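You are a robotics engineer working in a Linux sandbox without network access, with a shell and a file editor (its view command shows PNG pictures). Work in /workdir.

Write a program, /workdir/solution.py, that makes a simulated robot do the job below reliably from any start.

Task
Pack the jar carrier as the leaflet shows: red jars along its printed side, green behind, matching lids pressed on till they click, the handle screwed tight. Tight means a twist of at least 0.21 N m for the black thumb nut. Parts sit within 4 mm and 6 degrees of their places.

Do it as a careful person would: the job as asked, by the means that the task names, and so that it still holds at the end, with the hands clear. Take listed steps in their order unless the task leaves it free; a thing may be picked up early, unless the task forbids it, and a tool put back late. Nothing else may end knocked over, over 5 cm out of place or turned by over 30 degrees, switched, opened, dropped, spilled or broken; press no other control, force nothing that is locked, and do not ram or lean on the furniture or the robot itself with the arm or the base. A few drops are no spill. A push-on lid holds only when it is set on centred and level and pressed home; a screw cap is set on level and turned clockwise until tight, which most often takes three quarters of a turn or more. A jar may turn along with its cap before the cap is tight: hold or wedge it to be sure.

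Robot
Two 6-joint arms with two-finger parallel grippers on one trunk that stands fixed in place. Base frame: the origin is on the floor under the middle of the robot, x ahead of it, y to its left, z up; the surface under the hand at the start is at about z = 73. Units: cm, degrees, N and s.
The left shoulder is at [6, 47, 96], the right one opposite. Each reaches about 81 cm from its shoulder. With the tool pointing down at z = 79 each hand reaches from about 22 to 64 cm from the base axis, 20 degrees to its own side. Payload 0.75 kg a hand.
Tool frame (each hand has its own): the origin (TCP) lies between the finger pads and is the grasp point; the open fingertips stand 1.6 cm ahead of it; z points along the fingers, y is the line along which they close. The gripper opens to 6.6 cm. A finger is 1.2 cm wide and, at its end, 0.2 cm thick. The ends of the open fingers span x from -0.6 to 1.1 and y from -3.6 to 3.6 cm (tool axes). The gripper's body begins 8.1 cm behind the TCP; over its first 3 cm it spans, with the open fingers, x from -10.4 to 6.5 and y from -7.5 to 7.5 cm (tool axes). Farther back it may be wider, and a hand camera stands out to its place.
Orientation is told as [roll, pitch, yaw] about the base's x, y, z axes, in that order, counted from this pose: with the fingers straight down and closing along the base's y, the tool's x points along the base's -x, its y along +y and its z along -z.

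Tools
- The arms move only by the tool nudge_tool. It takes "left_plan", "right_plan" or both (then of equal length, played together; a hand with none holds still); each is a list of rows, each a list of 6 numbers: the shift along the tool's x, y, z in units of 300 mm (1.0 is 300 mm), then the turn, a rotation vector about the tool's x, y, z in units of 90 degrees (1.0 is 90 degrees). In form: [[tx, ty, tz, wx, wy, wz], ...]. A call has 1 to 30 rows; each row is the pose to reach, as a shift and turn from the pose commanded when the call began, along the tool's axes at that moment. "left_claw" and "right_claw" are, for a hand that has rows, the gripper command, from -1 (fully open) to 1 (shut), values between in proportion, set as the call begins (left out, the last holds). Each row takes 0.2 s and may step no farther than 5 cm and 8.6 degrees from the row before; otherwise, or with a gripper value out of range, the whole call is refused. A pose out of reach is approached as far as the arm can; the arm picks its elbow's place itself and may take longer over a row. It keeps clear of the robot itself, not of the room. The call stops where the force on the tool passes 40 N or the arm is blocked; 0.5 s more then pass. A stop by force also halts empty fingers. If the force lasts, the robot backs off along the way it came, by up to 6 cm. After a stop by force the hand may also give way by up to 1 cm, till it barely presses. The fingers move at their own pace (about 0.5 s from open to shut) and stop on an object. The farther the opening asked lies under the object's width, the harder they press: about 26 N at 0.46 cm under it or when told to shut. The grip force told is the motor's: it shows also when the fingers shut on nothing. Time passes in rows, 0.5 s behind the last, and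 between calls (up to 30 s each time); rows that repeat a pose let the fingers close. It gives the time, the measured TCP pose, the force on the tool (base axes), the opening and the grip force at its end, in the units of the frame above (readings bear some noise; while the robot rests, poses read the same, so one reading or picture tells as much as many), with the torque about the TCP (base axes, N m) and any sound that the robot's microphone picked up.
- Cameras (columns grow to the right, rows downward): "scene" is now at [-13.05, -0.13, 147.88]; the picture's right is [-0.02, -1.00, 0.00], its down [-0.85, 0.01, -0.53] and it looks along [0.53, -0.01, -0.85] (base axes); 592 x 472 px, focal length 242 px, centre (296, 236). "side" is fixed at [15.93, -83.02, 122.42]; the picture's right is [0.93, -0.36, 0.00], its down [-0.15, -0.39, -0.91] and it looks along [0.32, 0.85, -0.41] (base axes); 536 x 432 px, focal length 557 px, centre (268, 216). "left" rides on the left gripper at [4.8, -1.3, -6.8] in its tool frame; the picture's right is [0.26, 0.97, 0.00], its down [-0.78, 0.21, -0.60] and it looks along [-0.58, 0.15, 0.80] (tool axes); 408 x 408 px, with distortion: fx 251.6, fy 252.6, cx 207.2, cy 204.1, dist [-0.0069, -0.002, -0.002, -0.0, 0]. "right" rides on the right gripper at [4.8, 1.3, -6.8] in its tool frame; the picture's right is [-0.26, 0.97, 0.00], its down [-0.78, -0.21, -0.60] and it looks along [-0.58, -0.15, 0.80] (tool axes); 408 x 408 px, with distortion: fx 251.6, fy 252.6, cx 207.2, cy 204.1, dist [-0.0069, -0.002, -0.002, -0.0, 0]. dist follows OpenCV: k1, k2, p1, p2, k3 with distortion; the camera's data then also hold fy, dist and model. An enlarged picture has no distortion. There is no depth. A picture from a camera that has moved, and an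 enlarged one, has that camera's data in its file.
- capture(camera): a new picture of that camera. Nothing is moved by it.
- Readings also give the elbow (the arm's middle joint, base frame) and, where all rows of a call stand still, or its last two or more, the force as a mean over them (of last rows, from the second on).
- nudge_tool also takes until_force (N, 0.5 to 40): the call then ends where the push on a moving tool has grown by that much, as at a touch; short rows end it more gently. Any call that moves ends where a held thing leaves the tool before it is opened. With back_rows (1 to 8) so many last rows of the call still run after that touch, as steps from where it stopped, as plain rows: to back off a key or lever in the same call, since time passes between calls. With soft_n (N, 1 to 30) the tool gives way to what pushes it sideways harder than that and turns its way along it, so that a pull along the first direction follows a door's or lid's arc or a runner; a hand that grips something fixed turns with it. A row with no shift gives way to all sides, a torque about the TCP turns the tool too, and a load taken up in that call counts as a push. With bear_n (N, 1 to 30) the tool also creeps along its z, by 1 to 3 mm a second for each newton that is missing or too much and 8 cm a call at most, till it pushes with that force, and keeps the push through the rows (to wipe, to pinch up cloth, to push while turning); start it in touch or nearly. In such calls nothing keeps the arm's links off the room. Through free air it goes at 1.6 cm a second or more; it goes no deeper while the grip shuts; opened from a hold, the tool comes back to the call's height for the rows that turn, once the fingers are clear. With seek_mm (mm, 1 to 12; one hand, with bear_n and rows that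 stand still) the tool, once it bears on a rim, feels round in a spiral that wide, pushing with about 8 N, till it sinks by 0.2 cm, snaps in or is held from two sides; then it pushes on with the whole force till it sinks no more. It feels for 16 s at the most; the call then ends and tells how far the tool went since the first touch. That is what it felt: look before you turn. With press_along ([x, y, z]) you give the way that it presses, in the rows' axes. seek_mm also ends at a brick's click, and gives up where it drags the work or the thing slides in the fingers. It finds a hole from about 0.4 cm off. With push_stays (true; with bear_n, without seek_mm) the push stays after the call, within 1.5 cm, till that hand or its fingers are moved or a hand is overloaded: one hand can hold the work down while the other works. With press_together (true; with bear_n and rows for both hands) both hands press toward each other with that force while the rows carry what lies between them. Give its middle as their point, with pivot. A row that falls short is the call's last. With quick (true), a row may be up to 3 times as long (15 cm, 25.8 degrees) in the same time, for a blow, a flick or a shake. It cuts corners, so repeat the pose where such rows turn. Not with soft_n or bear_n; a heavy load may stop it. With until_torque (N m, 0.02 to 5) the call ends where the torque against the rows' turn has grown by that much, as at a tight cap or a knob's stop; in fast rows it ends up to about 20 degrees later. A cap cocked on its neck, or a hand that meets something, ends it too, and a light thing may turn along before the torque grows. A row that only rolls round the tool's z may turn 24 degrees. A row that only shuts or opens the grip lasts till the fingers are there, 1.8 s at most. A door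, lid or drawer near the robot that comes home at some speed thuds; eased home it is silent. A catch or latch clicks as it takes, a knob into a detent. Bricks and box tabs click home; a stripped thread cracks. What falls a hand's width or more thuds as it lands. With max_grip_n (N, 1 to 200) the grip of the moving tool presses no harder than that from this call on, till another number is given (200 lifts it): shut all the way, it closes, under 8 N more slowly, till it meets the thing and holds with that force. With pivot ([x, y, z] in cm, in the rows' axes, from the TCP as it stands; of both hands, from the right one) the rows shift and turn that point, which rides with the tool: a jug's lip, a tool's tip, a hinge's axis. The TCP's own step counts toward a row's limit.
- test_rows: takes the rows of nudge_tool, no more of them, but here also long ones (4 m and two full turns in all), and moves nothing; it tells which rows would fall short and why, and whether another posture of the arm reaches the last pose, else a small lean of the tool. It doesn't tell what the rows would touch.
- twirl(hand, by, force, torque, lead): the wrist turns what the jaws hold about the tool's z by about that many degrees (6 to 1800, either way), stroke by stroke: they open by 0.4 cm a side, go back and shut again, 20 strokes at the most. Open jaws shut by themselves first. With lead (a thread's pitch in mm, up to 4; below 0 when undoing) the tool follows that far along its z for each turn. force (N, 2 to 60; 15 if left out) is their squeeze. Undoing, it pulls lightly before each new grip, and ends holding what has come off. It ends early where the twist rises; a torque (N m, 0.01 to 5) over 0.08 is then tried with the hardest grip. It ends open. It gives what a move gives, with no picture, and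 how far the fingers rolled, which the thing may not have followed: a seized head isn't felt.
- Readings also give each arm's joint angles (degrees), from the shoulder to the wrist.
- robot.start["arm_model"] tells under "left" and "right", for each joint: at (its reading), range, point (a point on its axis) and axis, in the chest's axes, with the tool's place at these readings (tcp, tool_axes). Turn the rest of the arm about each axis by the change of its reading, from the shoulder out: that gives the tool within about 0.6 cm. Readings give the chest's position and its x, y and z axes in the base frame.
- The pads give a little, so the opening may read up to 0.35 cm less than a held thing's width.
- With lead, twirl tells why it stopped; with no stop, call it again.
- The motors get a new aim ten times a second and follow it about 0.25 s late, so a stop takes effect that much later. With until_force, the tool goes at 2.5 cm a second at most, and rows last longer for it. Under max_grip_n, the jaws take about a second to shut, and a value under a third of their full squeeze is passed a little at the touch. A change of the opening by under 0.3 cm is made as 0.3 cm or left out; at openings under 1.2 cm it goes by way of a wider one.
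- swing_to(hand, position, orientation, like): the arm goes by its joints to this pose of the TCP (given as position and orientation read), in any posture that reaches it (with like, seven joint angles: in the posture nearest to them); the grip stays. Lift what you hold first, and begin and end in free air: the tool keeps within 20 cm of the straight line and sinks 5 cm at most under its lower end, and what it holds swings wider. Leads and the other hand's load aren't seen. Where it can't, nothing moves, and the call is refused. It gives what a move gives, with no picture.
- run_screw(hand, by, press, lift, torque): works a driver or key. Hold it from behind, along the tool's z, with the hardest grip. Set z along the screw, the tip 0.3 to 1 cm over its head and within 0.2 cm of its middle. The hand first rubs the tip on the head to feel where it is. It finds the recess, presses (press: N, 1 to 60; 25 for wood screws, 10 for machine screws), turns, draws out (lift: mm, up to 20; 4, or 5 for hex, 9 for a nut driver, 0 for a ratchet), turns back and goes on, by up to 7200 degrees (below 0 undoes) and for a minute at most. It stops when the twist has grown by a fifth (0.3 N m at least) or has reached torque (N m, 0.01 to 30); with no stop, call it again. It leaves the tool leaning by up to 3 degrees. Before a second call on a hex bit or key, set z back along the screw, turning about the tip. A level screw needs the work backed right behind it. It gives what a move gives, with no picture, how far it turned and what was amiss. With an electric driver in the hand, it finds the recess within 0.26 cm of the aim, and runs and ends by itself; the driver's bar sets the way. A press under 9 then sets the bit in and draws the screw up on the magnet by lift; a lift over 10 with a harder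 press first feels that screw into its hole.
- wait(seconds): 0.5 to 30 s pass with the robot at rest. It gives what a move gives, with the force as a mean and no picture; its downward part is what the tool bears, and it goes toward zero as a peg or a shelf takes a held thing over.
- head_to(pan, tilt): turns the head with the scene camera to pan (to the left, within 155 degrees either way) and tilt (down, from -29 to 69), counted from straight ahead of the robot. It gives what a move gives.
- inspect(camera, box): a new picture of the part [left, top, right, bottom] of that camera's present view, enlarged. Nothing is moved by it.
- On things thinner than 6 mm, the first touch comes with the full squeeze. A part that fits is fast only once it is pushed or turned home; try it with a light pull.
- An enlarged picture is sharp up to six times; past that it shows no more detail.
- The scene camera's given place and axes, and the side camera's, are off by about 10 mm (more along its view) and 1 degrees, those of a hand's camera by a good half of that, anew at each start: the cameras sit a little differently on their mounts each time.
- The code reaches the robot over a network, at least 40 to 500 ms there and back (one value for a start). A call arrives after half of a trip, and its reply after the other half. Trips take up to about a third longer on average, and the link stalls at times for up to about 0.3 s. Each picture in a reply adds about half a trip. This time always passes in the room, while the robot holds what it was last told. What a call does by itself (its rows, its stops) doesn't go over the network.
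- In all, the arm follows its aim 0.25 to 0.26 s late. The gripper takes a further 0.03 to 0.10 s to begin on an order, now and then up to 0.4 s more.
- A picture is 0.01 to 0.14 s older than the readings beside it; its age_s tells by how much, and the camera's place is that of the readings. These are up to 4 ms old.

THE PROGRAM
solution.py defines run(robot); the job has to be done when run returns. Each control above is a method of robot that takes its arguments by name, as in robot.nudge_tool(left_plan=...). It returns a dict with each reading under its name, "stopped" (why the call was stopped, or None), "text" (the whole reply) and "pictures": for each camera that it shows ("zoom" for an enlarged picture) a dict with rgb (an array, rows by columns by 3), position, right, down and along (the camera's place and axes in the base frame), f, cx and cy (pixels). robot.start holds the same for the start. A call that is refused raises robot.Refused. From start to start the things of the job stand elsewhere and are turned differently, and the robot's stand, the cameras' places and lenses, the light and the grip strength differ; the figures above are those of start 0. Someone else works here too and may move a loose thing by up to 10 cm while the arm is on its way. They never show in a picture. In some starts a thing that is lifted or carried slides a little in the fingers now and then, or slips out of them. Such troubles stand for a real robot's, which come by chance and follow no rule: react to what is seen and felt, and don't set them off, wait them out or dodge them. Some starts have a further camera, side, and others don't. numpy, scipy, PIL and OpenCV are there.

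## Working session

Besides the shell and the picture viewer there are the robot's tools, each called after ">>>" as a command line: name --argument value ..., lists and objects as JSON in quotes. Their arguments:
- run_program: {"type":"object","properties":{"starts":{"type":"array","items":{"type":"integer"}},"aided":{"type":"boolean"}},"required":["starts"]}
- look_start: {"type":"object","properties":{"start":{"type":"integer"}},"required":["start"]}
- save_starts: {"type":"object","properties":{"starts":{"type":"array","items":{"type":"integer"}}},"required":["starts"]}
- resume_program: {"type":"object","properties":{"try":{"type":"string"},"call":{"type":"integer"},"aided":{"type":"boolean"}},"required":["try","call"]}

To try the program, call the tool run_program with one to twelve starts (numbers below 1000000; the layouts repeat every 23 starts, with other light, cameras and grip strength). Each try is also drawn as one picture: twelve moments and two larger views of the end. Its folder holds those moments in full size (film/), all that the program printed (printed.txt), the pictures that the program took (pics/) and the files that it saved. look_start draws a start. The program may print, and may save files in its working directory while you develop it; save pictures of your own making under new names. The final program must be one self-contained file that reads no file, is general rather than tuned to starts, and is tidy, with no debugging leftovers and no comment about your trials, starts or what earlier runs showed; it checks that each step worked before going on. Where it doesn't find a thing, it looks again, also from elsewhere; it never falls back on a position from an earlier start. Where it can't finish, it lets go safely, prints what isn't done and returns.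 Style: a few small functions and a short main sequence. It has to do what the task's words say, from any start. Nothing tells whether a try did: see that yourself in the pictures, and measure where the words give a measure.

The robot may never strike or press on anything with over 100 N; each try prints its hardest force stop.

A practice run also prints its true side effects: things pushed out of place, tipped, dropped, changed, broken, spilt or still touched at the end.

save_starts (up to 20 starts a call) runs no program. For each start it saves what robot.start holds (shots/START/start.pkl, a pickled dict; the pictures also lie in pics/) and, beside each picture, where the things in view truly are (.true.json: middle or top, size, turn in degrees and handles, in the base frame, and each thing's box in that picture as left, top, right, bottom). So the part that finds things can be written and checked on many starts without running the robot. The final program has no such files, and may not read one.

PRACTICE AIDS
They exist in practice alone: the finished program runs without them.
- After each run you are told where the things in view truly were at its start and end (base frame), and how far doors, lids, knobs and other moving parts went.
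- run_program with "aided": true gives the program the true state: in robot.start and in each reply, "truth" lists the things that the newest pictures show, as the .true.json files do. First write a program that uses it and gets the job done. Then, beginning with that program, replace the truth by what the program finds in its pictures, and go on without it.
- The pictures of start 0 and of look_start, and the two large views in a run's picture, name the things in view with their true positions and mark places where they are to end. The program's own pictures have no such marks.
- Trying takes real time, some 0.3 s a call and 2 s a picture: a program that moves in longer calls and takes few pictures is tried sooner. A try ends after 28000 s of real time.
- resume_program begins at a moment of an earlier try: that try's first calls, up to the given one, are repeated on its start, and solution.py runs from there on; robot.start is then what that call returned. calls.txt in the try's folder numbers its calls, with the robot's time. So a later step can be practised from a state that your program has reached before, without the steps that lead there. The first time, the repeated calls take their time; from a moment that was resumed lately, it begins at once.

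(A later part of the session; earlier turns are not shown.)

```bash
cd /workdir && cat runs/037_start5/log.txt | tail -42 | cut -c1-210; grep -n "LAY\|SNAP\|PICK\|PRINT\|TEXT" runs/037_start0/log.txt | cut -c1-220
```

```text
  30   79.5   look#12 left mean 0.77 n4 nut 0.79 d[ 0.87  0.5  -0.05] 
  31   83.5  move l [3, 3] to [40.87  5.81 76.8 ] lean 49 err [-0.03  0.07 -0.16] 0.2 dq [-0.04  0.21 -0.04 -0.12  0.16 -0.05] F [-1.5, 1.5, 2.0] w 4.29
  32   83.5   look#13 left mean 0.80 n4 nut 0.69 d[-0.03  0.01 -0.01] 
  33   86.0  move l [1, 3] to [40.84  5.84 75.07] lean 49 err [-0.02 -0.05 -0.  ] 0.3 dq [ 0.03 -0.04 -0.15 -0.64 -0.27  0.59] F [-1.0, 2.1, 2.3] w 4.29
  34   87.4  grip l (0,) w 2.86 f 32.5 F [-0.8, 2.6, 0.4]
  34   87.4 PUT_ON_TABLE [41.64 11.64 74.47]
  34   87.4 BRING [41.64 11.64 74.47]
  36   95.7  move l [4, 22, 3] to [40.17 10.17 77.13] lean 41 err [-0.09 -0.12 -0.01] 0.3 dq [-0.07 -0.07  0.01 -0.24 -0.19  0.14] F [-2.4, 3.1, 1.1] w 2.86
  37   95.7   look#14 scene mean 0.97 n3 nut -1.00 d[-0.  0.  0.] tilt 89.7 
  38   95.7   look#15 left mean 0.67 n2 nut 0.69 d[-0.03 -0.02 -0.06] tilt 90.2 
  39   99.3  move l [1, 4] to [40.2  10.2  75.19] lean 41 err [-0.1  -0.14  0.01] 0.4 dq [-0.07 -0.05 -0.11 -0.36 -0.08  0.11] F [-2.2, 4.3, 2.5] w 2.86
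  39   99.3 RELEASE
  40  100.8  grip l (3.86,) w 3.87 f 0.1 F [-1.8, 3.8, 1.4]
  41  102.7  move l [5] to [40.18 10.06 79.04] lean 41 err [ 0.07 -0.08 -0.09] 0.2 dq [ 0.05  0.2  -0.29 -0.07 -0.09  0.2 ] F [1.8, -3.3, -1.3] w 3.87
  42  102.7   look#16 scene mean 0.93 n2 nut -1.00 d[ 0.  0. -0.] 
  43  102.7   look#17 left mean 0.45 n3 nut 0.69 d[-0.25  0.25 -0.12] LOW green lid:0.03
  43  102.7 LAY nut 1.960668826504377
  43  102.7 SET_ASIDE nut
  43  102.7 PICK nut left at [47.85 15.62] cost 2.0 lean 41 tcp [0.77 0.   1.97]
  44  110.5  move l [1, 3, 1] to [47.31 15.08 78.4 ] lean 41 err [0.13 0.12 0.11] 0.2 dq [ 0.21 -0.1  -0.05 -0.06  0.07  0.08] F [-3.6, 3.2, 0.9] w 4.37
  45  110.5   look#18 scene mean 0.85 n2 nut -1.00 d[ 0.  0. -0.] 
  46  110.5   look#19 left mean 0.87 n3 nut 0.91 d[ 0.01 -0.02 -0.09] 
  47  113.7  move l [1, 3] to [47.29 15.05 76.8 ] lean 41 err [-0.02 -0.1   0.06] 0.2 dq [-0.05  0.04 -0.3  -0.23  0.21  0.41] F [-2.1, 2.1, 1.8] w 4.37
  48  113.7   look#20 left mean 0.84 n3 nut 0.71 d[-0.    0.    0.01] 
  49  116.7  move l [1, 4] to [47.31 15.07 74.97] lean 41 err [-0.11 -0.01 -0.03] 0.3 dq [-0.08 -0.12  0.29 -0.04 -0.18  0.09] F [-2.5, 3.3, 1.0] w 4.37
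  50  118.1  grip l (0,) w 2.78 f 32.3 F [-2.6, 3.6, 1.6]
  50  118.1 PUT_ON_TABLE [40.9  19.   74.47]
  50  118.1 BRING [40.9  19.   74.47]
  52  127.0  move l [4, 25, 3] to [38.96 19.   77.32] lean 49 err [-0.17  0.22 -0.35] 0.6 dq [-0.09  0.41  0.1  -0.41  0.07  0.12] F [-1.4, 1.3, 1.5] w 2.78
  53  127.0   look#21 scene mean 0.94 n5 nut -1.00 d[ 0.  0. -0.] tilt 89.6 
  54  127.0   look#22 left mean 0.76 n4 nut 0.47 d[ 0.32 -0.03 -0.02] tilt 91.6 LOW nut:0.47
  55  130.8  move l [2, 3] to [38.67 19.03 75.41] lean 47 err [-0.12 -0.03 -0.05] 0.4 dq [-0.15  0.   -0.02 -0.45 -0.08  0.63] F [-2.6, 1.6, 4.4] w 2.78
  55  130.8 RELEASE
  56  132.1  grip l (3.78,) w 3.8 f 0.0 F [-1.4, 1.2, 1.5]
  57  134.0  move l [5] to [38.52 18.91 79.04] lean 47 err [ 0.05 -0.23  0.19] 0.5 dq [-0.01 -0.24 -0.18 -0.01 -0.28 -0.02] F [0.6, -2.3, -3.1] w 3.8
  58  134.0   look#23 scene mean 0.93 n4 nut -1.00 d[0. 0. 0.] 
  59  134.0   look#24 left mean 0.72 n7 nut 0.64 d[-0.42  0.26 -0.07] 
  59  134.0 CLEAR_HANDS
  60  138.7    TEXT nudge_tool left hand out of reach, approached as far as the arm can: row 4 (row 4: the arm can't take that pose from this posture; short by 0.5 cm and 2.0 degrees)
  60  138.7 olution.py", line 2457, in _run / snap(p, name) / File "solution.py", line 2442, in snap / p.clear_hands(); halves, whole = p.table_views(); dbg("SNAP", tag, DBG["pic"], [(str(t), round(tilt_of(t.po
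  60  138.7 PRINT <run_path>.Trouble: the hand met something
  60  138.7 PRINT calls 60 sim 138.7 real 225
5:   9    6.1 LAY green lid 4.376322111186273
7:   9    6.1 PICK green lid right at [ 54.11 -27.4 ] cost 4.4 lean 45 tcp [-0.6   0.    1.83]
26:  25   55.7 LAY nut 1.0892858215081338
28:  25   55.7 PICK nut left at [37.85 -6.39] cost 1.1 lean 49 tcp [-0.66  0.    2.08]
49:  42   91.7 LAY nut 1.19968998311351
51:  42   91.7 PICK nut right at [40.12  0.7 ] cost 1.2 lean 49 tcp [-0.66  0.    2.08]
73:  63  132.3 SNAP on_side 29 [('green lid', 90, array([ 38.48, -39.67,  75.5 ])), ('nut', 89, array([34.81,  9.64, 74.35])), ('nut', 94, array([35.63, -9.79, 74.63]))]
75:  63  132.3 LAY green lid 5.2351054099627685
77:  63  132.3 PICK green lid right at [ 38.44 -39.66] cost 5.2 lean 135 tcp [ 0.6   0.   -0.43]
100:  83  166.2 LAY nut 1000.0000022228534
102:  83  166.2 PRINT INJECT nut there is no room for the nut
105:  84  174.0 LAY nut 4.212848799264195
107:  84  174.0 PICK nut right at [35.58 -9.82] cost 4.2 lean 139 tcp [-0.77  0.    0.13]
129: 104  207.7 SNAP on_head 48 [('green lid', 180, array([ 59.4 , -29.13,  74.4 ])), ('nut', 90, array([34.76,  9.66, 74.37])), ('nut', 180, array([35.14, -8.99, 74.8 ]))]
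133: 104  207.7 PICK green lid right at [ 59.4  -29.13] cost 11.9 lean 131 tcp [ 0.66  0.   -0.38]
155: 121  246.3 PICK nut left at [34.77  9.67] cost 1.3 lean 49 tcp [-0.66  0.    2.08]
184: 145  295.8 PICK nut right at [35.12 -8.96] cost 14.1 lean 139 tcp [-0.77  0.    0.13]
186: 147  313.8    TEXT nudge_tool right hand out of reach, approached as far as the arm can: row 22 (row 22: the arm would meet the robot's body; short by 2.6 cm and 6.0 degrees)
187: 147  313.8 PRINT the hand met something
195: 152  320.8 PICK green lid right at [36.55 -0.64] cost 3.7 lean 41 tcp [0.77 0.   1.67]
220: 171  354.1 PICK nut left at [35.11 -8.96] cost 13.2 lean 131 tcp [0.66 0.   0.02]
246: 192  399.0 PICK nut left at [33.22 33.93] cost 1.7 lean 49 tcp [-0.66  0.    2.08]
256: 201  429.6    TEXT nudge_tool left hand out of reach, approached as far as the arm can: row 14 (row 14: the arm would meet the robot's body; short by 1.2 cm and 5.0 degrees)
257: 202  430.6    TEXT nudge_tool left hand out of reach, approached as far as the arm can: row 2 (row 2: the arm would meet the robot's body; short by 2.6 cm and 0.0 degrees)
258: 202  430.6 PRINT the hand met something
266: 204  437.8    TEXT nudge_tool left hand out of reach, approached as far as the arm can: row 3 (row 3: joint 6 at its end (1 is at the shoulder); short by 0.8 cm and 6.0 degrees)
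267: 205  438.6    TEXT nudge_tool left hand out of reach, approached as far as the arm can: row 1 (row 1: joint 6 at its end (1 is at the shoulder); short by 0.3 cm and 4.0 degrees)
268: 207  447.7    TEXT nudge_tool left hand out of reach, approached as far as the arm can: row 7 (row 7: joint 4 at its end (1 is at the shoulder); short by 0.3 cm and 2.0 degrees)
269: 208  448.5    TEXT nudge_tool left hand out of reach, approached as far as the arm can: row 1 (row 1: joint 4 at its end (1 is at the shoulder); short by 1.6 cm and 1.0 degrees)
270: 209  449.8    TEXT nudge_tool heard: thud
272: 210  450.6    TEXT nudge_tool left hand out of reach, approached as far as the arm can: row 1 (row 1: joint 4 at its end (1 is at the shoulder); short by 1.0 cm and 7.0 degrees)
274: 210  450.6 PRINT <run_path>.Trouble: the hand met something
275: 210  450.6 PRINT calls 210 sim 450.6 real 690
```

```bash
cd /workdir; wc -l src/*.py; diff -rq src /tmp/src_035; export OMP_NUM_THREADS=1 OPENBLAS_NUM_THREADS=1; cat dev/build.sh; ls runs | tail -8
```

```text
   136 src/a_geometry.py
   198 src/b_shapes.py
   312 src/c_vision.py
   443 src/d_world.py
   397 src/e_planning.py
   160 src/f_arm.py
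   664 src/g_job.py
  2310 total
Files src/a_geometry.py and /tmp/src_035/a_geometry.py differ
Files src/b_shapes.py and /tmp/src_035/b_shapes.py differ
Files src/c_vision.py and /tmp/src_035/c_vision.py differ
Files src/d_world.py and /tmp/src_035/d_world.py differ
Files src/e_planning.py and /tmp/src_035/e_planning.py differ
Files src/g_job.py and /tmp/src_035/g_job.py differ
#!/bin/bash
# build.sh [final] | build.sh [RESUME-path step [stop [extra file]]]
cd /workdir
if [ "$1" = final ]; then cat src/[a-y]_*.py > solution.py; else
 { cat src/[a-y]_*.py; if [ -n "$1" ] && [ "$1" != - ]; then echo "RESUME=('/workdir/runs/$1/state$2.pkl',$2)"; else echo "RESUME=None"; fi; echo "STOP=${3:-99}"; cat dev/z_debug.py; [ -n "$4" ] && cat $4; } > solution.py; fi
python3 -m py_compile solution.py && wc -l solution.py
036_start22
036_start94
036_start98
036_start99
037_start0
037_start12
037_start5
037_start9
```

```bash
cd /workdir; cat src/e_planning.py
```

```text
# ---------------------------------------------------------------- planning

REACH, NEAR, NEVER = 59.6, 2.0, 1e3
LOW_ELBOW = UPPER_ARM * turn("z", 10.3)[:2, 0]
WIDTHS = {"jar": 5.0, "lid": 5.2, "nut": 2.94, "handle": 2.2, "long divider": 0.5, "short divider": 0.5}
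LIFTS = {"carrier": 3.0, "long divider": 12.0, "short divider": 5.5, "jar": 6.0, "lid": 3.0, "handle": 4.5, "nut": 3.0}
LEAN_GAINS = {"long divider": 4.7, "short divider": 6.0, "jar": 9.0, "lid": 8.0, "handle": 6.0, "nut": 0.0}
CRAMPED_GAINS = {"jar": -0.5, "lid": 4.0}
LEANS = (0, 8, 15, 21, 27, 33, 38, 43, 48)
SIDE_LEANS = (42, 48, 54, 65, 78, 90, 105, 120, 132)
FLAT_LEANS = (10, 25, 36, 41, 45, 49, 53)
LOWS = {"jar": (4.0, 4.4), "lid": (0.25,), "nut": (0.55,)}
Grasp = namedtuple("Grasp", "tool width cost")
Plan = namedtuple("Plan", "cost hand grasp source goal")
NO_PLAN = Plan(NEVER, None, None, None, None)


def best(plans):
    return min(plans, key=lambda plan: plan.cost, default=NO_PLAN)


class Step(namedtuple("Step", "kind colour place hand")):
    """A thing's place in the carrier, and the hand that usually brings it."""

    def __str__(self):
        return f"{self.colour} {self.kind}".strip()


STEPS = ([Step("long divider", "", shift(0, 0, FLOOR), "right")]
         + [Step("short divider", "", standing(0, y, 90, FLOOR), "right") for y in (CELL_X, -CELL_X)]
         + [Step(kind, colour, shift(x, y, z), hand)
            for kind, z, hand in (("jar", FLOOR, "left"), ("lid", FLOOR + LID_SEAT, "right"))
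            for colour, x in (("green", CELL_X), ("red", -CELL_X)) for y in (-CELL_Y, 0, CELL_Y)]
         + [Step("handle", "", shift(0, 0, POST_TOP), "left")]
         + [Step("nut", "", shift(0, STUD_Y * side, HANDLE_TOP), hand) for hand, side in SIDE.items()])
SHORTS = (1, 2)
STAGES = (range(0, 3), range(3, 9), range(9, 15), range(15, 16), range(16, 18))


def pinch(x, y, low, heading, lean):
    """The tool's pose with its fingertips about (x, y), reaching down to `low`, and leaning toward the heading."""
    height = low + 0.6 * np.cos(np.radians(lean)) + 0.48 * abs(np.sin(np.radians(lean)))
    return standing(x, y, heading, height) @ turn("y", -lean) @ DOWN @ shift(-PAD_X, 0, 0.6 - TIP)


@functools.cache
def grasps(kind, style=""):
    """The ways to hold a thing, in its own frame. The style may ask for an "upright" tool, for one to "drag"
    a lid or the toppled handle with, or for one that comes from the "side" of a round thing, to turn it."""
    rest = SHAPES[kind].on_side if (kind, style) == ("handle", "drag") else np.eye(4)
    if (kind, style) == ("jar", "side"):
        return [Grasp(pinch(0.4 * way, 0, 3.6, 0, way * lean), WIDTHS[kind], 0) for way in (-1, 1) for lean in SIDE_LEANS]
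    if style == "side":
        return [Grasp(face @ pinch(0, 0, low, 0, way * lean), WIDTHS[kind], 0) for way in (-1, 1) for lean in FLAT_LEANS
                for face, low in ((rest, LOWS[kind][0]), (SHAPES[kind].on_head, 0.25))]
    if toppled(rest):
        spots = [(0.8, y, 2.35, heading, 6.6, 0.1 * abs(y)) for y in (-6, -3, 0, 3) for heading in (0, 180)]
        spots += [(0.8 + x, y, 2.35, heading, 6.6, 1.5) for x in (-3.4, 3.4) for y in (-4, 0, 4) for heading in (-90, 90)]
    elif style == "drag":
        spots = [(-1.0, y, SHAPES[kind].height, 0, 6.6, 0) for y in (-4.2, 4.2)]
    elif kind == "carrier":
        spots = [(-6.75, y, 2.7, heading, 0.8, 0.1 * abs(y)) for y in (-7, -5, -2, 0, 2, 5, 7) for heading in (-90, 90)]
        spots += [(x, y, 2.7, 0, 1.8, 1.5) for x in (-5.2, -4) for y in (-STUD_Y, STUD_Y)]
        spots += [(0, y, 8.0, heading, 2.2, 2.5) for y in (-STUD_Y, STUD_Y) for heading in (-90, 90)]
    elif SHAPES[kind].round:
        spots = [(-PAD_X * (kind == "nut"), 0, low, 0, WIDTHS[kind], 2.0 * (low - LOWS[kind][0])) for low in LOWS[kind]]
    else:
        offsets = {"handle": range(-4, 3), "long divider": range(-3, 4), "short divider": (-4.5, -3.7, -3, -2, -1.2)}
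        spots = [(0, y, 0.25 if kind == "handle" else 1.8, 90, WIDTHS[kind], 0.08 * y * y) for y in offsets[kind]]
    return [Grasp(inv(rest) @ pinch(x, y, low, heading, lean), width, cost + lean / 25 + (lean / 35) ** 4)
            for x, y, low, heading, width, cost in spots for lean in ((0,) if style == "upright" else LEANS)]


def stances(kind, pose):
    """The poses in which a thing looks just the same."""
    step = 360 if kind == "carrier" else 15 if SHAPES[kind].round else 180
    return np.array([pose @ turn("z", angle) for angle in range(0, 360, step)])


@functools.cache
def gripper_points(hand, width):
    """Points on the gripper, and the room that each of them needs."""
    hulls = gripper_hulls(hand, width)
    fingers = np.vstack([np.vstack([corners, skin(corners, 0.45)]) for corners in hulls[:2]])
    body = np.vstack([np.vstack([corners, skin(corners, 1.1)]) for corners in hulls[2:]])
    return np.vstack([fingers, body]), np.r_[np.full(len(fingers), 0.08), np.full(len(body), 0.4)]


def gaps_to(bodies, points, needs=0.0):
    """For each body and each row of points, the least gap between them, up to NEAR."""
    gaps, needs = np.full((len(bodies), len(points)), NEAR), np.broadcast_to(needs, points.shape[:2])
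    rows, columns = np.nonzero(points[..., 2] < TABLE + STUD_TOP + 2 * NEAR)
    points, needs = points[rows, columns], needs[rows, columns]
    for gap, (shape, pose) in zip(gaps, bodies):
        corners = apply(pose, shape.corners)
        low, high = corners.min(0) - NEAR - 0.4, corners.max(0) + NEAR + 0.4
        near = np.flatnonzero(points[:, 2] < high[2])
        near = near[(np.abs(2 * points[near] - low - high) < high - low)[:, :2].all(1)]
        local, measure = apply(inv(pose), points[near]), Solid.distances if toppled(pose) else Solid.gaps
        np.minimum.at(gap, rows[near], np.min([measure(solid, local) for solid in shape.solids], 0).clip(0) - needs[near])
    return gaps


@functools.cache
def gripper_solids(hand, width):
    return [Solid(corners) for corners in gripper_hulls(hand, width)]


def gripper_gaps(bodies, hand, width, tools):
    """For each body and each tool pose, the room to spare between the two. The studs are too thin to be
    met by the gripper's points, so they are tested against its solids."""
    points, needs = gripper_points(hand, round(width, 1))
    gaps = gaps_to(bodies, apply(tools, points), needs)
    for gap, (shape, pose) in zip(gaps, bodies):
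        if shape is SHAPES["carrier"]:
            studs = apply(inv(tools) @ pose, STUD_AXES)
            for solid in gripper_solids(hand, round(width, 1)):
                np.minimum(gap, solid.distances(studs).min(1) - STUD_RADIUS - 0.3, out=gap)
    return gaps


@contextlib.contextmanager
def supposing(thing, pose, gone=()):
    """For a while, the thing is believed to have this pose and the others to be gone."""
    base = thing.base
    thing.base = thing.local @ inv(thing.pose) @ pose @ inv(thing.local) @ base
    for other in gone:
        other.lost = True
    try:
        yield
    finally:
        thing.base = base
        for other in gone:
            other.lost = False


def heading_of(hand, tool):
    """The direction of the arm, and how far the gripper is turned from it."""
    wrist = wrist_reach(hand, tool)
    arm = np.degrees(np.arctan2(wrist[..., 1], wrist[..., 0]))
    return arm, (np.degrees(np.arctan2(-tool[..., 0, 1], tool[..., 1, 1])) - arm + 180) % 360 - 180


def overreach(hand, tool):
    """How far the wrist lies beyond its reach, measured level. The elbow can't sink as low as the shoulder."""
    wrist = wrist_reach(hand, tool)
    stretched = np.sqrt((REACH ** 2 - wrist[..., 2] ** 2).clip(0))
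    bent = LOW_ELBOW[0] + np.sqrt((FOREARM ** 2 - (wrist[..., 2] - LOW_ELBOW[1]).clip(None, 0) ** 2).clip(0))
    return norm(wrist[..., :2], axis=-1) - np.minimum(stretched, bent)


def within_reach(hand, tool):
    """The same pose, drawn level toward the shoulder if it is out of reach."""
    outward = wrist_reach(hand, tool)[:2]
    return shift(*(-max(0.0, overreach(hand, tool)) * outward / norm(outward))) @ tool


def eased(hand, tool):
    """The same pose, stood up about the TCP as far as it takes to keep the wrist from locking."""
    x, y, _ = wrist_reach(hand, tool)
    tips = twists_from(np.radians(np.arange(0, 40, 2))[:, None] * (0, 0, 0, -y, x, 0) / np.hypot(x, y))
    tools = frame(tool[:3, 3]) @ tips @ frame(rotation=tool[:3, :3])
    return tools[wrist_ease(hand, tools).clip(None, -2).argmax()]


def raised(pose, z):
    return shift(0, 0, z - pose[2, 3]) @ pose


def sweep(hand, start, end, step):
    """Poses after `start` up to `end`, about `step` cm apart, with the wrist on a straight line."""
    headings = [sum(heading_of(hand, pose)) for pose in (start, end)]
    first, last = (turn("z", -heading) @ frame(rotation=pose[:3, :3]) for heading, pose in zip(headings, (start, end)))
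    bend = untwist(inv(first) @ last)
    count = int(max(norm(end[:3, 3] - start[:3, 3]) / step, abs(headings[1] - headings[0]) / (2.2 * step),
                    np.degrees(norm(bend)) / (2 * step))) + 1
    poses = []
    for share in np.arange(1, count + 1) / count:
        wrist = shoulder(hand) + (1 - share) * wrist_reach(hand, start) + share * wrist_reach(hand, end)
        heading = (1 - share) * headings[0] + share * headings[1]
        poses.append(frame(wrist) @ turn("z", heading) @ first @ twist(share * bend) @ shift(0, 0, WRIST))
    return poses


class Planner:
    """Chooses grasps, paths and places from what the world is believed to be."""

    def __init__(self, world):
        self.world = world

    def costs(self, hand, tools, widths, bodies, lift, slack):
        """How awkward each tool pose is, if it is to be left straight upward by `lift`."""
        beyond = np.maximum(overreach(hand, tools), overreach(hand, shift(0, 0, lift) @ tools))
        twisted, ease = np.abs(heading_of(hand, tools)[1]), wrist_ease(hand, tools)
        askew = np.abs(tools[:, 2, 1])
        costs = ramp(beyond, -3.1, 0) ** 2 + (twisted / 110) ** 2 + 2 * ramp(-ease, -10, 0) + 12 * askew ** 2
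        costs[(beyond > slack) | (twisted > 140) | (ease < -15 * slack) | (askew > 0.55) | (tools[:, 2, 2] > -0.5)] = NEVER
        for width in set(widths[costs < NEVER]):
            rows = np.flatnonzero((costs < NEVER) & (widths == width))
            points, needs = gripper_points(hand, round(width, 1))
            points = apply(tools[rows], points)
            height = points[..., 2] - TABLE
            gaps = np.vstack([gripper_gaps(bodies, hand, width, tools[rows]),
                              (height[:, needs > 0.1].min(1) - 0.5).clip(None, NEAR)])
            foreign = (1.5 - self.world.ground_at(points)).clip(0, 4) * ramp(-height, -22, -6) * (self.world.inboard(points) > 2)
            costs[rows] += np.where(gaps < -slack, NEVER, 0.8 / (gaps.clip(0) + 0.15) - 0.8 / (NEAR + 0.15)).sum(0)
            costs[rows] += foreign.max(1) + 3 * (2.5 - self.world.before_leaflet(points).min(1)).clip(0, 4)
        return costs

    def stance_costs(self, hand, thing, pose, options, room, slack=0.0):
        """For each grasp, the cost of the best stance of the thing at this pose, and that stance."""
        poses = stances(thing.kind, pose)
        tools = np.vstack([poses @ grasp.tool for grasp in options])
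        widths = np.repeat([min(6.6, grasp.width + room) for grasp in options], len(poses))
        with supposing(thing, pose):
            bodies = self.world.bodies(thing if thing.shape.round else None)
        lift = LIFTS[thing.kind] if self.in_carrier(pose) else min(3.0, LIFTS[thing.kind])
        costs = self.costs(hand, tools, widths, bodies, lift, slack).reshape(len(options), -1)
        return costs.min(1), poses[costs.argmin(1)]

    def as_held(self, thing, goal):
        """The cost of the best stance at the goal for a thing that a hand holds, and that stance."""
        grasp = Grasp(inv(thing.local), thing.holder.width + 0.15, 0)
        (cost,), (pose,) = self.stance_costs(thing.holder.name, thing, goal, [grasp], 0.8, slack=0.3)
        return cost, pose

    def in_carrier(self, pose):
        return (np.abs(apply(inv(self.world.carrier.pose), pose[:3, 3])[:2]) < (7.15, 11.45)).all()

    def ends(self, thing, pose, room, style=""):
        return {hand: self.stance_costs(hand, thing, pose, grasps(thing.kind, style), room) for hand in SIDE}

    def join(self, thing, sources, goals, style=""):
        """The best plan between a source and a goal, both as `ends` gives them."""
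        options = grasps(thing.kind, style)
        return best(Plan(grasp.cost + sources[hand][0][k] + goals[hand][0][k], hand, grasp, sources[hand][1][k],
                         goals[hand][1][k]) for hand in sources for k, grasp in enumerate(options))

    def direct(self, thing, goal):
        style = "upright" if thing.kind == "nut" and self.in_carrier(goal) else ""
        return self.join(thing, self.ends(thing, thing.pose, 1.4, style), self.ends(thing, goal, 0.8, style), style)

    def grip_cost(self, thing, pose):
        return min(costs.min() for costs, _ in self.ends(thing, pose, 1.4).values())

    def drag_plan(self, thing):
        """The best plan to draw a fingertip along on a thing, which brings a lid nearer and rolls the handle off its edge."""
        if toppled(thing.pose):
            goals = [thing.pose @ shift(0, 0, way) for way in (-2.6, 2.6)]
        else:
            goals = [shift(*offset) @ thing.pose for radius in (3, 5) for offset in ring(radius, 0, 12)[:, :3]]
        plans, sources = [], self.ends(thing, thing.pose, 0, "drag")
        for goal in goals:
            after = goal @ inv(thing.rest)
            plan = self.join(thing, sources, self.ends(thing, goal, 0, "drag"), "drag")
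            plans.append(plan._replace(cost=plan.cost + 2 * self.grip_cost(thing, after) + self.crowding(thing, after)))
        return best(plans)

    def crowding(self, thing, pose):
        """What it costs that a thing at this pose comes near to others or to the end of the bare table."""
        points = apply(pose, thing.shape.skin)
        gap = gaps_to(self.world.bodies(thing), points[None]).min()
        return 8 * ramp(-gap, -1.2, 0) + NEVER * (gap < 0.1) + np.clip(2 - self.world.ground_at(points), 0, 4).mean()

    def righting(self, thing):
        """The best plan to stand a toppled round thing up, or else to lay it on its side where that can be done.
        One that is upside down may have to be brought to a roomy spot first."""
        plans, sources, shape = [], self.ends(thing, thing.pose, 1.4, "side"), thing.shape
        hand = min(SIDE, key=lambda name: sources[name][0].min())
        for spot in self.free_spots(thing, hand, hand, [], 8):
            upright = self.ends(thing, spot, 1.4, "side")
            plans.append(self.join(thing, sources, upright, "side"))
            for pose in spot @ twists(0, 0, 0, 0, 0, range(0, 360, 45)) @ shift(-shape.height / 2) @ shape.on_side:
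                laid = self.ends(thing, pose, 1.4, "side")
                plan, rest = self.join(thing, sources, laid, "side"), self.join(thing, laid, upright, "side")
                plans.append(plan._replace(cost=plan.cost + rest.cost + self.crowding(thing, pose) + 5))
            if not lying(thing.pose):
                plan = self.join(thing, sources, self.ends(thing, spot @ shape.on_head, 1.4, "side"), "side")
                plans.append(plan._replace(cost=plan.cost + 45))
        return best(plans)

    def free_spots(self, thing, first, then, reserved, count=12):
        """Roomy spots on the bare table to which one hand can bring a thing for another, the best first."""
        spots = GROUND.reshape(-1, 3)
        spots = spots[np.abs(spots[:, 1]) < 40]
        spots = spots[np.minimum(self.world.ground_at(spots), self.world.inboard(spots) + 1) > thing.shape.radius + 1.5]
        discs = (np.vstack([ring(radius, 0.5, 12)[:, :3], (0, 0, 0.5)]) for radius in thing.shape.radius + np.array([0, 2]))
        near, far = (gaps_to(self.world.bodies(thing) + reserved, spots[:, None] + disc) for disc in discs)
        easy = {first: max(56, norm(thing.pose[:2, 3] - shoulder(first)[:2]) - 3), OTHER[first]: 56, then: 56}
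        beyond = {hand: norm(spots[:, :2] - shoulder(hand)[:2], axis=1) - easy[hand] for hand in SIDE}
        costs = (NEVER * (near.min(0) < 0.8) + (2 * NEAR - near - far).sum(0) + 0.04 * norm(spots - thing.pose[:3, 3], axis=1)
                 + sum(0.05 * beyond[hand].clip(0) ** 2 if hand in (first, then) else 0.2 * (8 - beyond[hand]).clip(0) for hand in SIDE))
        chosen = []
        while len(chosen) < count and costs.min() < NEVER:
            chosen.append(spots[costs.argmin()])
            costs[norm(spots - chosen[-1], axis=1) < 3.5] = NEVER
        return [frame(spot) for spot in chosen]

    def via_table(self, thing, goal, hand, reserved=()):
        """The best plan to set a thing down where that hand can take it on, to `goal` if one is given."""
        style, plans = "upright" * (thing.kind == "nut"), []
        sources = self.ends(thing, thing.pose, 1.4)
        goals = None if goal is None else self.ends(thing, goal, 0.8, style)
        first = min(SIDE, key=lambda name: sources[name][0].min() - 6 * (name == hand))
        for spot in self.free_spots(thing, first, hand, list(reserved)):
            there = self.ends(thing, spot, 1.4)
            plan = self.join(thing, {first: sources[first]}, there)
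            onward = self.ends(thing, spot, 1.4, style) if style else there
            rest = onward[hand][0].min() if goal is None else self.join(thing, onward, goals, style).cost
            plans.append(plan._replace(cost=plan.cost + rest))
        return best(plans)

    def reaches(self, thing, hand):
        return self.ends(thing, thing.pose, 1.4)[hand][0].min() < 6

    def onward(self, things, goal, hand):
        """The best next move of one of the things toward a goal, as (plan, thing, whether it ends on the table)."""
        moves = [(self.direct(thing, goal), thing, False) for thing in things]
        if things and "divider" not in things[0].kind and min(plan.cost for plan, _, _ in moves) > 7:
            goals = self.ends(things[0], goal, 0.8, "upright" * (things[0].kind == "nut"))
            hand = min(SIDE, key=lambda name: goals[name][0].min() - 3 * (name == hand))
            thing = min(things, key=lambda thing: norm(thing.pose[:3, 3] - shoulder(hand)))
            if goals[hand][0].min() < NEVER:
                plan = self.via_table(thing, goal, hand)
                if plan.cost > 30 and not self.reaches(thing, hand):
                    plan = self.via_table(thing, None, hand)
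                moves.append((plan, thing, True))
        return min(moves, key=lambda move: move[0].cost + 2 * move[2], default=(NO_PLAN, None, False))

    def strain(self, poses, steps):
        """Roughly how hard these steps are to reach, for each pose of the carrier."""
        total = 0.0
        for step in steps:
            places, height = apply(poses, step.place[None, :3, 3])[:, 0], step.place[2, 3] + LIFTS[step.kind] + 22
            handover = 6.0 if step.kind == "jar" else 2.0
            upright, costs = np.sqrt(REACH ** 2 - (TABLE + height - shoulder("left")[2]) ** 2), []
            for hand, side in SIDE.items():
                behind_stud = step.place[0, 3] > 0 and step.place[1, 3] * side > CELL_X
                gain = (CRAMPED_GAINS if behind_stud else LEAN_GAINS)[step.kind]
                short = norm(places[:, :2] - shoulder(hand)[:2], axis=1) - upright - gain
                costs.append(ramp(short, -3, 0) ** 2 + 8 * ramp(short, -0.8, 0.2) + short.clip(0) + handover * (hand != step.hand))
            total += np.min(costs, 0)
        return total

    def slide(self, poses):
        """The carrier's poses on its way to each of these."""
        start, shares = self.world.carrier.pose, np.linspace(0.15, 1, 8)
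        return np.array([[start @ twist(share * untwist(inv(start) @ pose)) for share in shares] for pose in poses])

    def work_poses(self, steps):
        """Poses for the carrier as (cost, pose, things in the way), the best first."""
        carrier = self.world.carrier
        rim = carrier.shape.solids[0].edges[:, :3]
        rim = rim[rim[:, 2] > FLOOR - 0.01][::3]
        poses = twists(np.arange(40, 53), np.arange(-8, 22), TABLE, 0, 0, yaw_of(carrier.pose) + np.arange(-12, 13, 4))
        fixed = [(thing.shape, thing.pose) for thing in self.world.known("rack")]
        poses = poses[(self.world.inboard(apply(poses, rim)).min(1) > 0.5) & (gaps_to(fixed, apply(poses, rim)).min(0) > 0.5)]
        poses = poses[np.argsort(self.strain(poses, steps))[:1200]]
        loose = [thing for thing in self.world.known() if carrier not in thing.chain()]
        gaps = gaps_to([(t.shape, t.pose) for t in loose], apply(self.slide(poses), rim).reshape(len(poses), -1, 3))
        gaps += (1.0 - gaps_to([(t.shape, t.pose) for t in loose], apply(carrier.pose, rim)[None])).clip(0, 0.6)
        prices = np.array([[{"nut": 1.0, "lid": 2.0, "jar": 2.5, "handle": 8.0}.get(thing.kind, NEVER)] for thing in loose])
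        moves = np.array([untwist(inv(carrier.pose) @ pose) for pose in poses])
        costs = (self.strain(poses, steps) + np.where(gaps < 0.9, prices, 0.5 * (NEAR - gaps.clip(None, NEAR))).sum(0)
                 + 0.1 * norm(moves[:, :3], axis=1) + 6 * np.abs(moves[:, 5]))
        while costs.min() < NEVER:
            k = costs.argmin()
            yield costs[k], poses[k], [thing for thing, gap in zip(loose, gaps[:, k]) if gap < 0.9]
            costs[norm((moves - moves[k]) * (1, 1, 0, 0, 0, 12), axis=1) < 2.5] = NEVER

    def crossing(self, hand, start, end, step, points):
        """Poses from one to the other, bowed toward the robot as far as it takes to keep these points off the leaflet."""
        poses = np.array(sweep(hand, start, end, step))
        bow = np.sin(np.linspace(0, np.pi, len(poses) + 1)[1:]).clip(0) ** 0.7
        gaps = self.world.before_leaflet(apply(np.r_[[start], poses], points)).min(1)
        lack = (min(3.5, gaps[0], gaps[-1]) - gaps[1:]) / np.maximum(bow, 0.3)
        return [eased(hand, shift(-np.clip(lack.max(), 0, 15) * share) @ pose) for share, pose in zip(bow, poses[:-1])] + [end]

    def route(self, hand, start, end, width, load=None, step=3.0):
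        """Legs of poses from `start` up, across and down to `end`, as low as is safe."""
        bodies, points = self.world.bodies(load), gripper_points(hand, round(width, 1))[0]
        carried = apply(load.local, load.shape.skin) if load else points[:1]
        points, lowest = np.vstack([points, carried]), min(start[2, 3], end[2, 3])
        for z in np.r_[np.arange(lowest, TABLE + 26, 1.5), TABLE + 26]:
            first, last = (within_reach(hand, raised(pose, max(z, pose[2, 3]))) for pose in (start, end))
            across = np.array([first] + self.crossing(hand, first, last, 1.5, points))
            away = norm(across[:, None, :2, 3] - [start[:2, 3], end[:2, 3]], axis=2).min(1)
            across[:, 2, 3] -= (0.5 if load else 2.5) * ramp(away, 1, 7)
            swept = apply(across, points)
            room = np.vstack([gripper_gaps(bodies, hand, width, across), gaps_to(bodies, apply(across, carried)),
                              swept[..., 2].min(1) - TABLE]).min(0)
            foreign = (self.world.ground_at(swept) < 0) & (swept[..., 2] < TABLE + 12) & (self.world.inboard(swept) > 2)
            if (room >= 0.9 + 0.9 * ramp(away, 0, 6)).all() and not foreign[away > 6].any():
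                break
        legs = (sweep(hand, start, first, step), self.crossing(hand, first, last, step, points), sweep(hand, last, end, step))
        return [leg for leg, origin in zip(legs, (start, first, last)) if norm(leg[-1] - origin) > 0.05]
```

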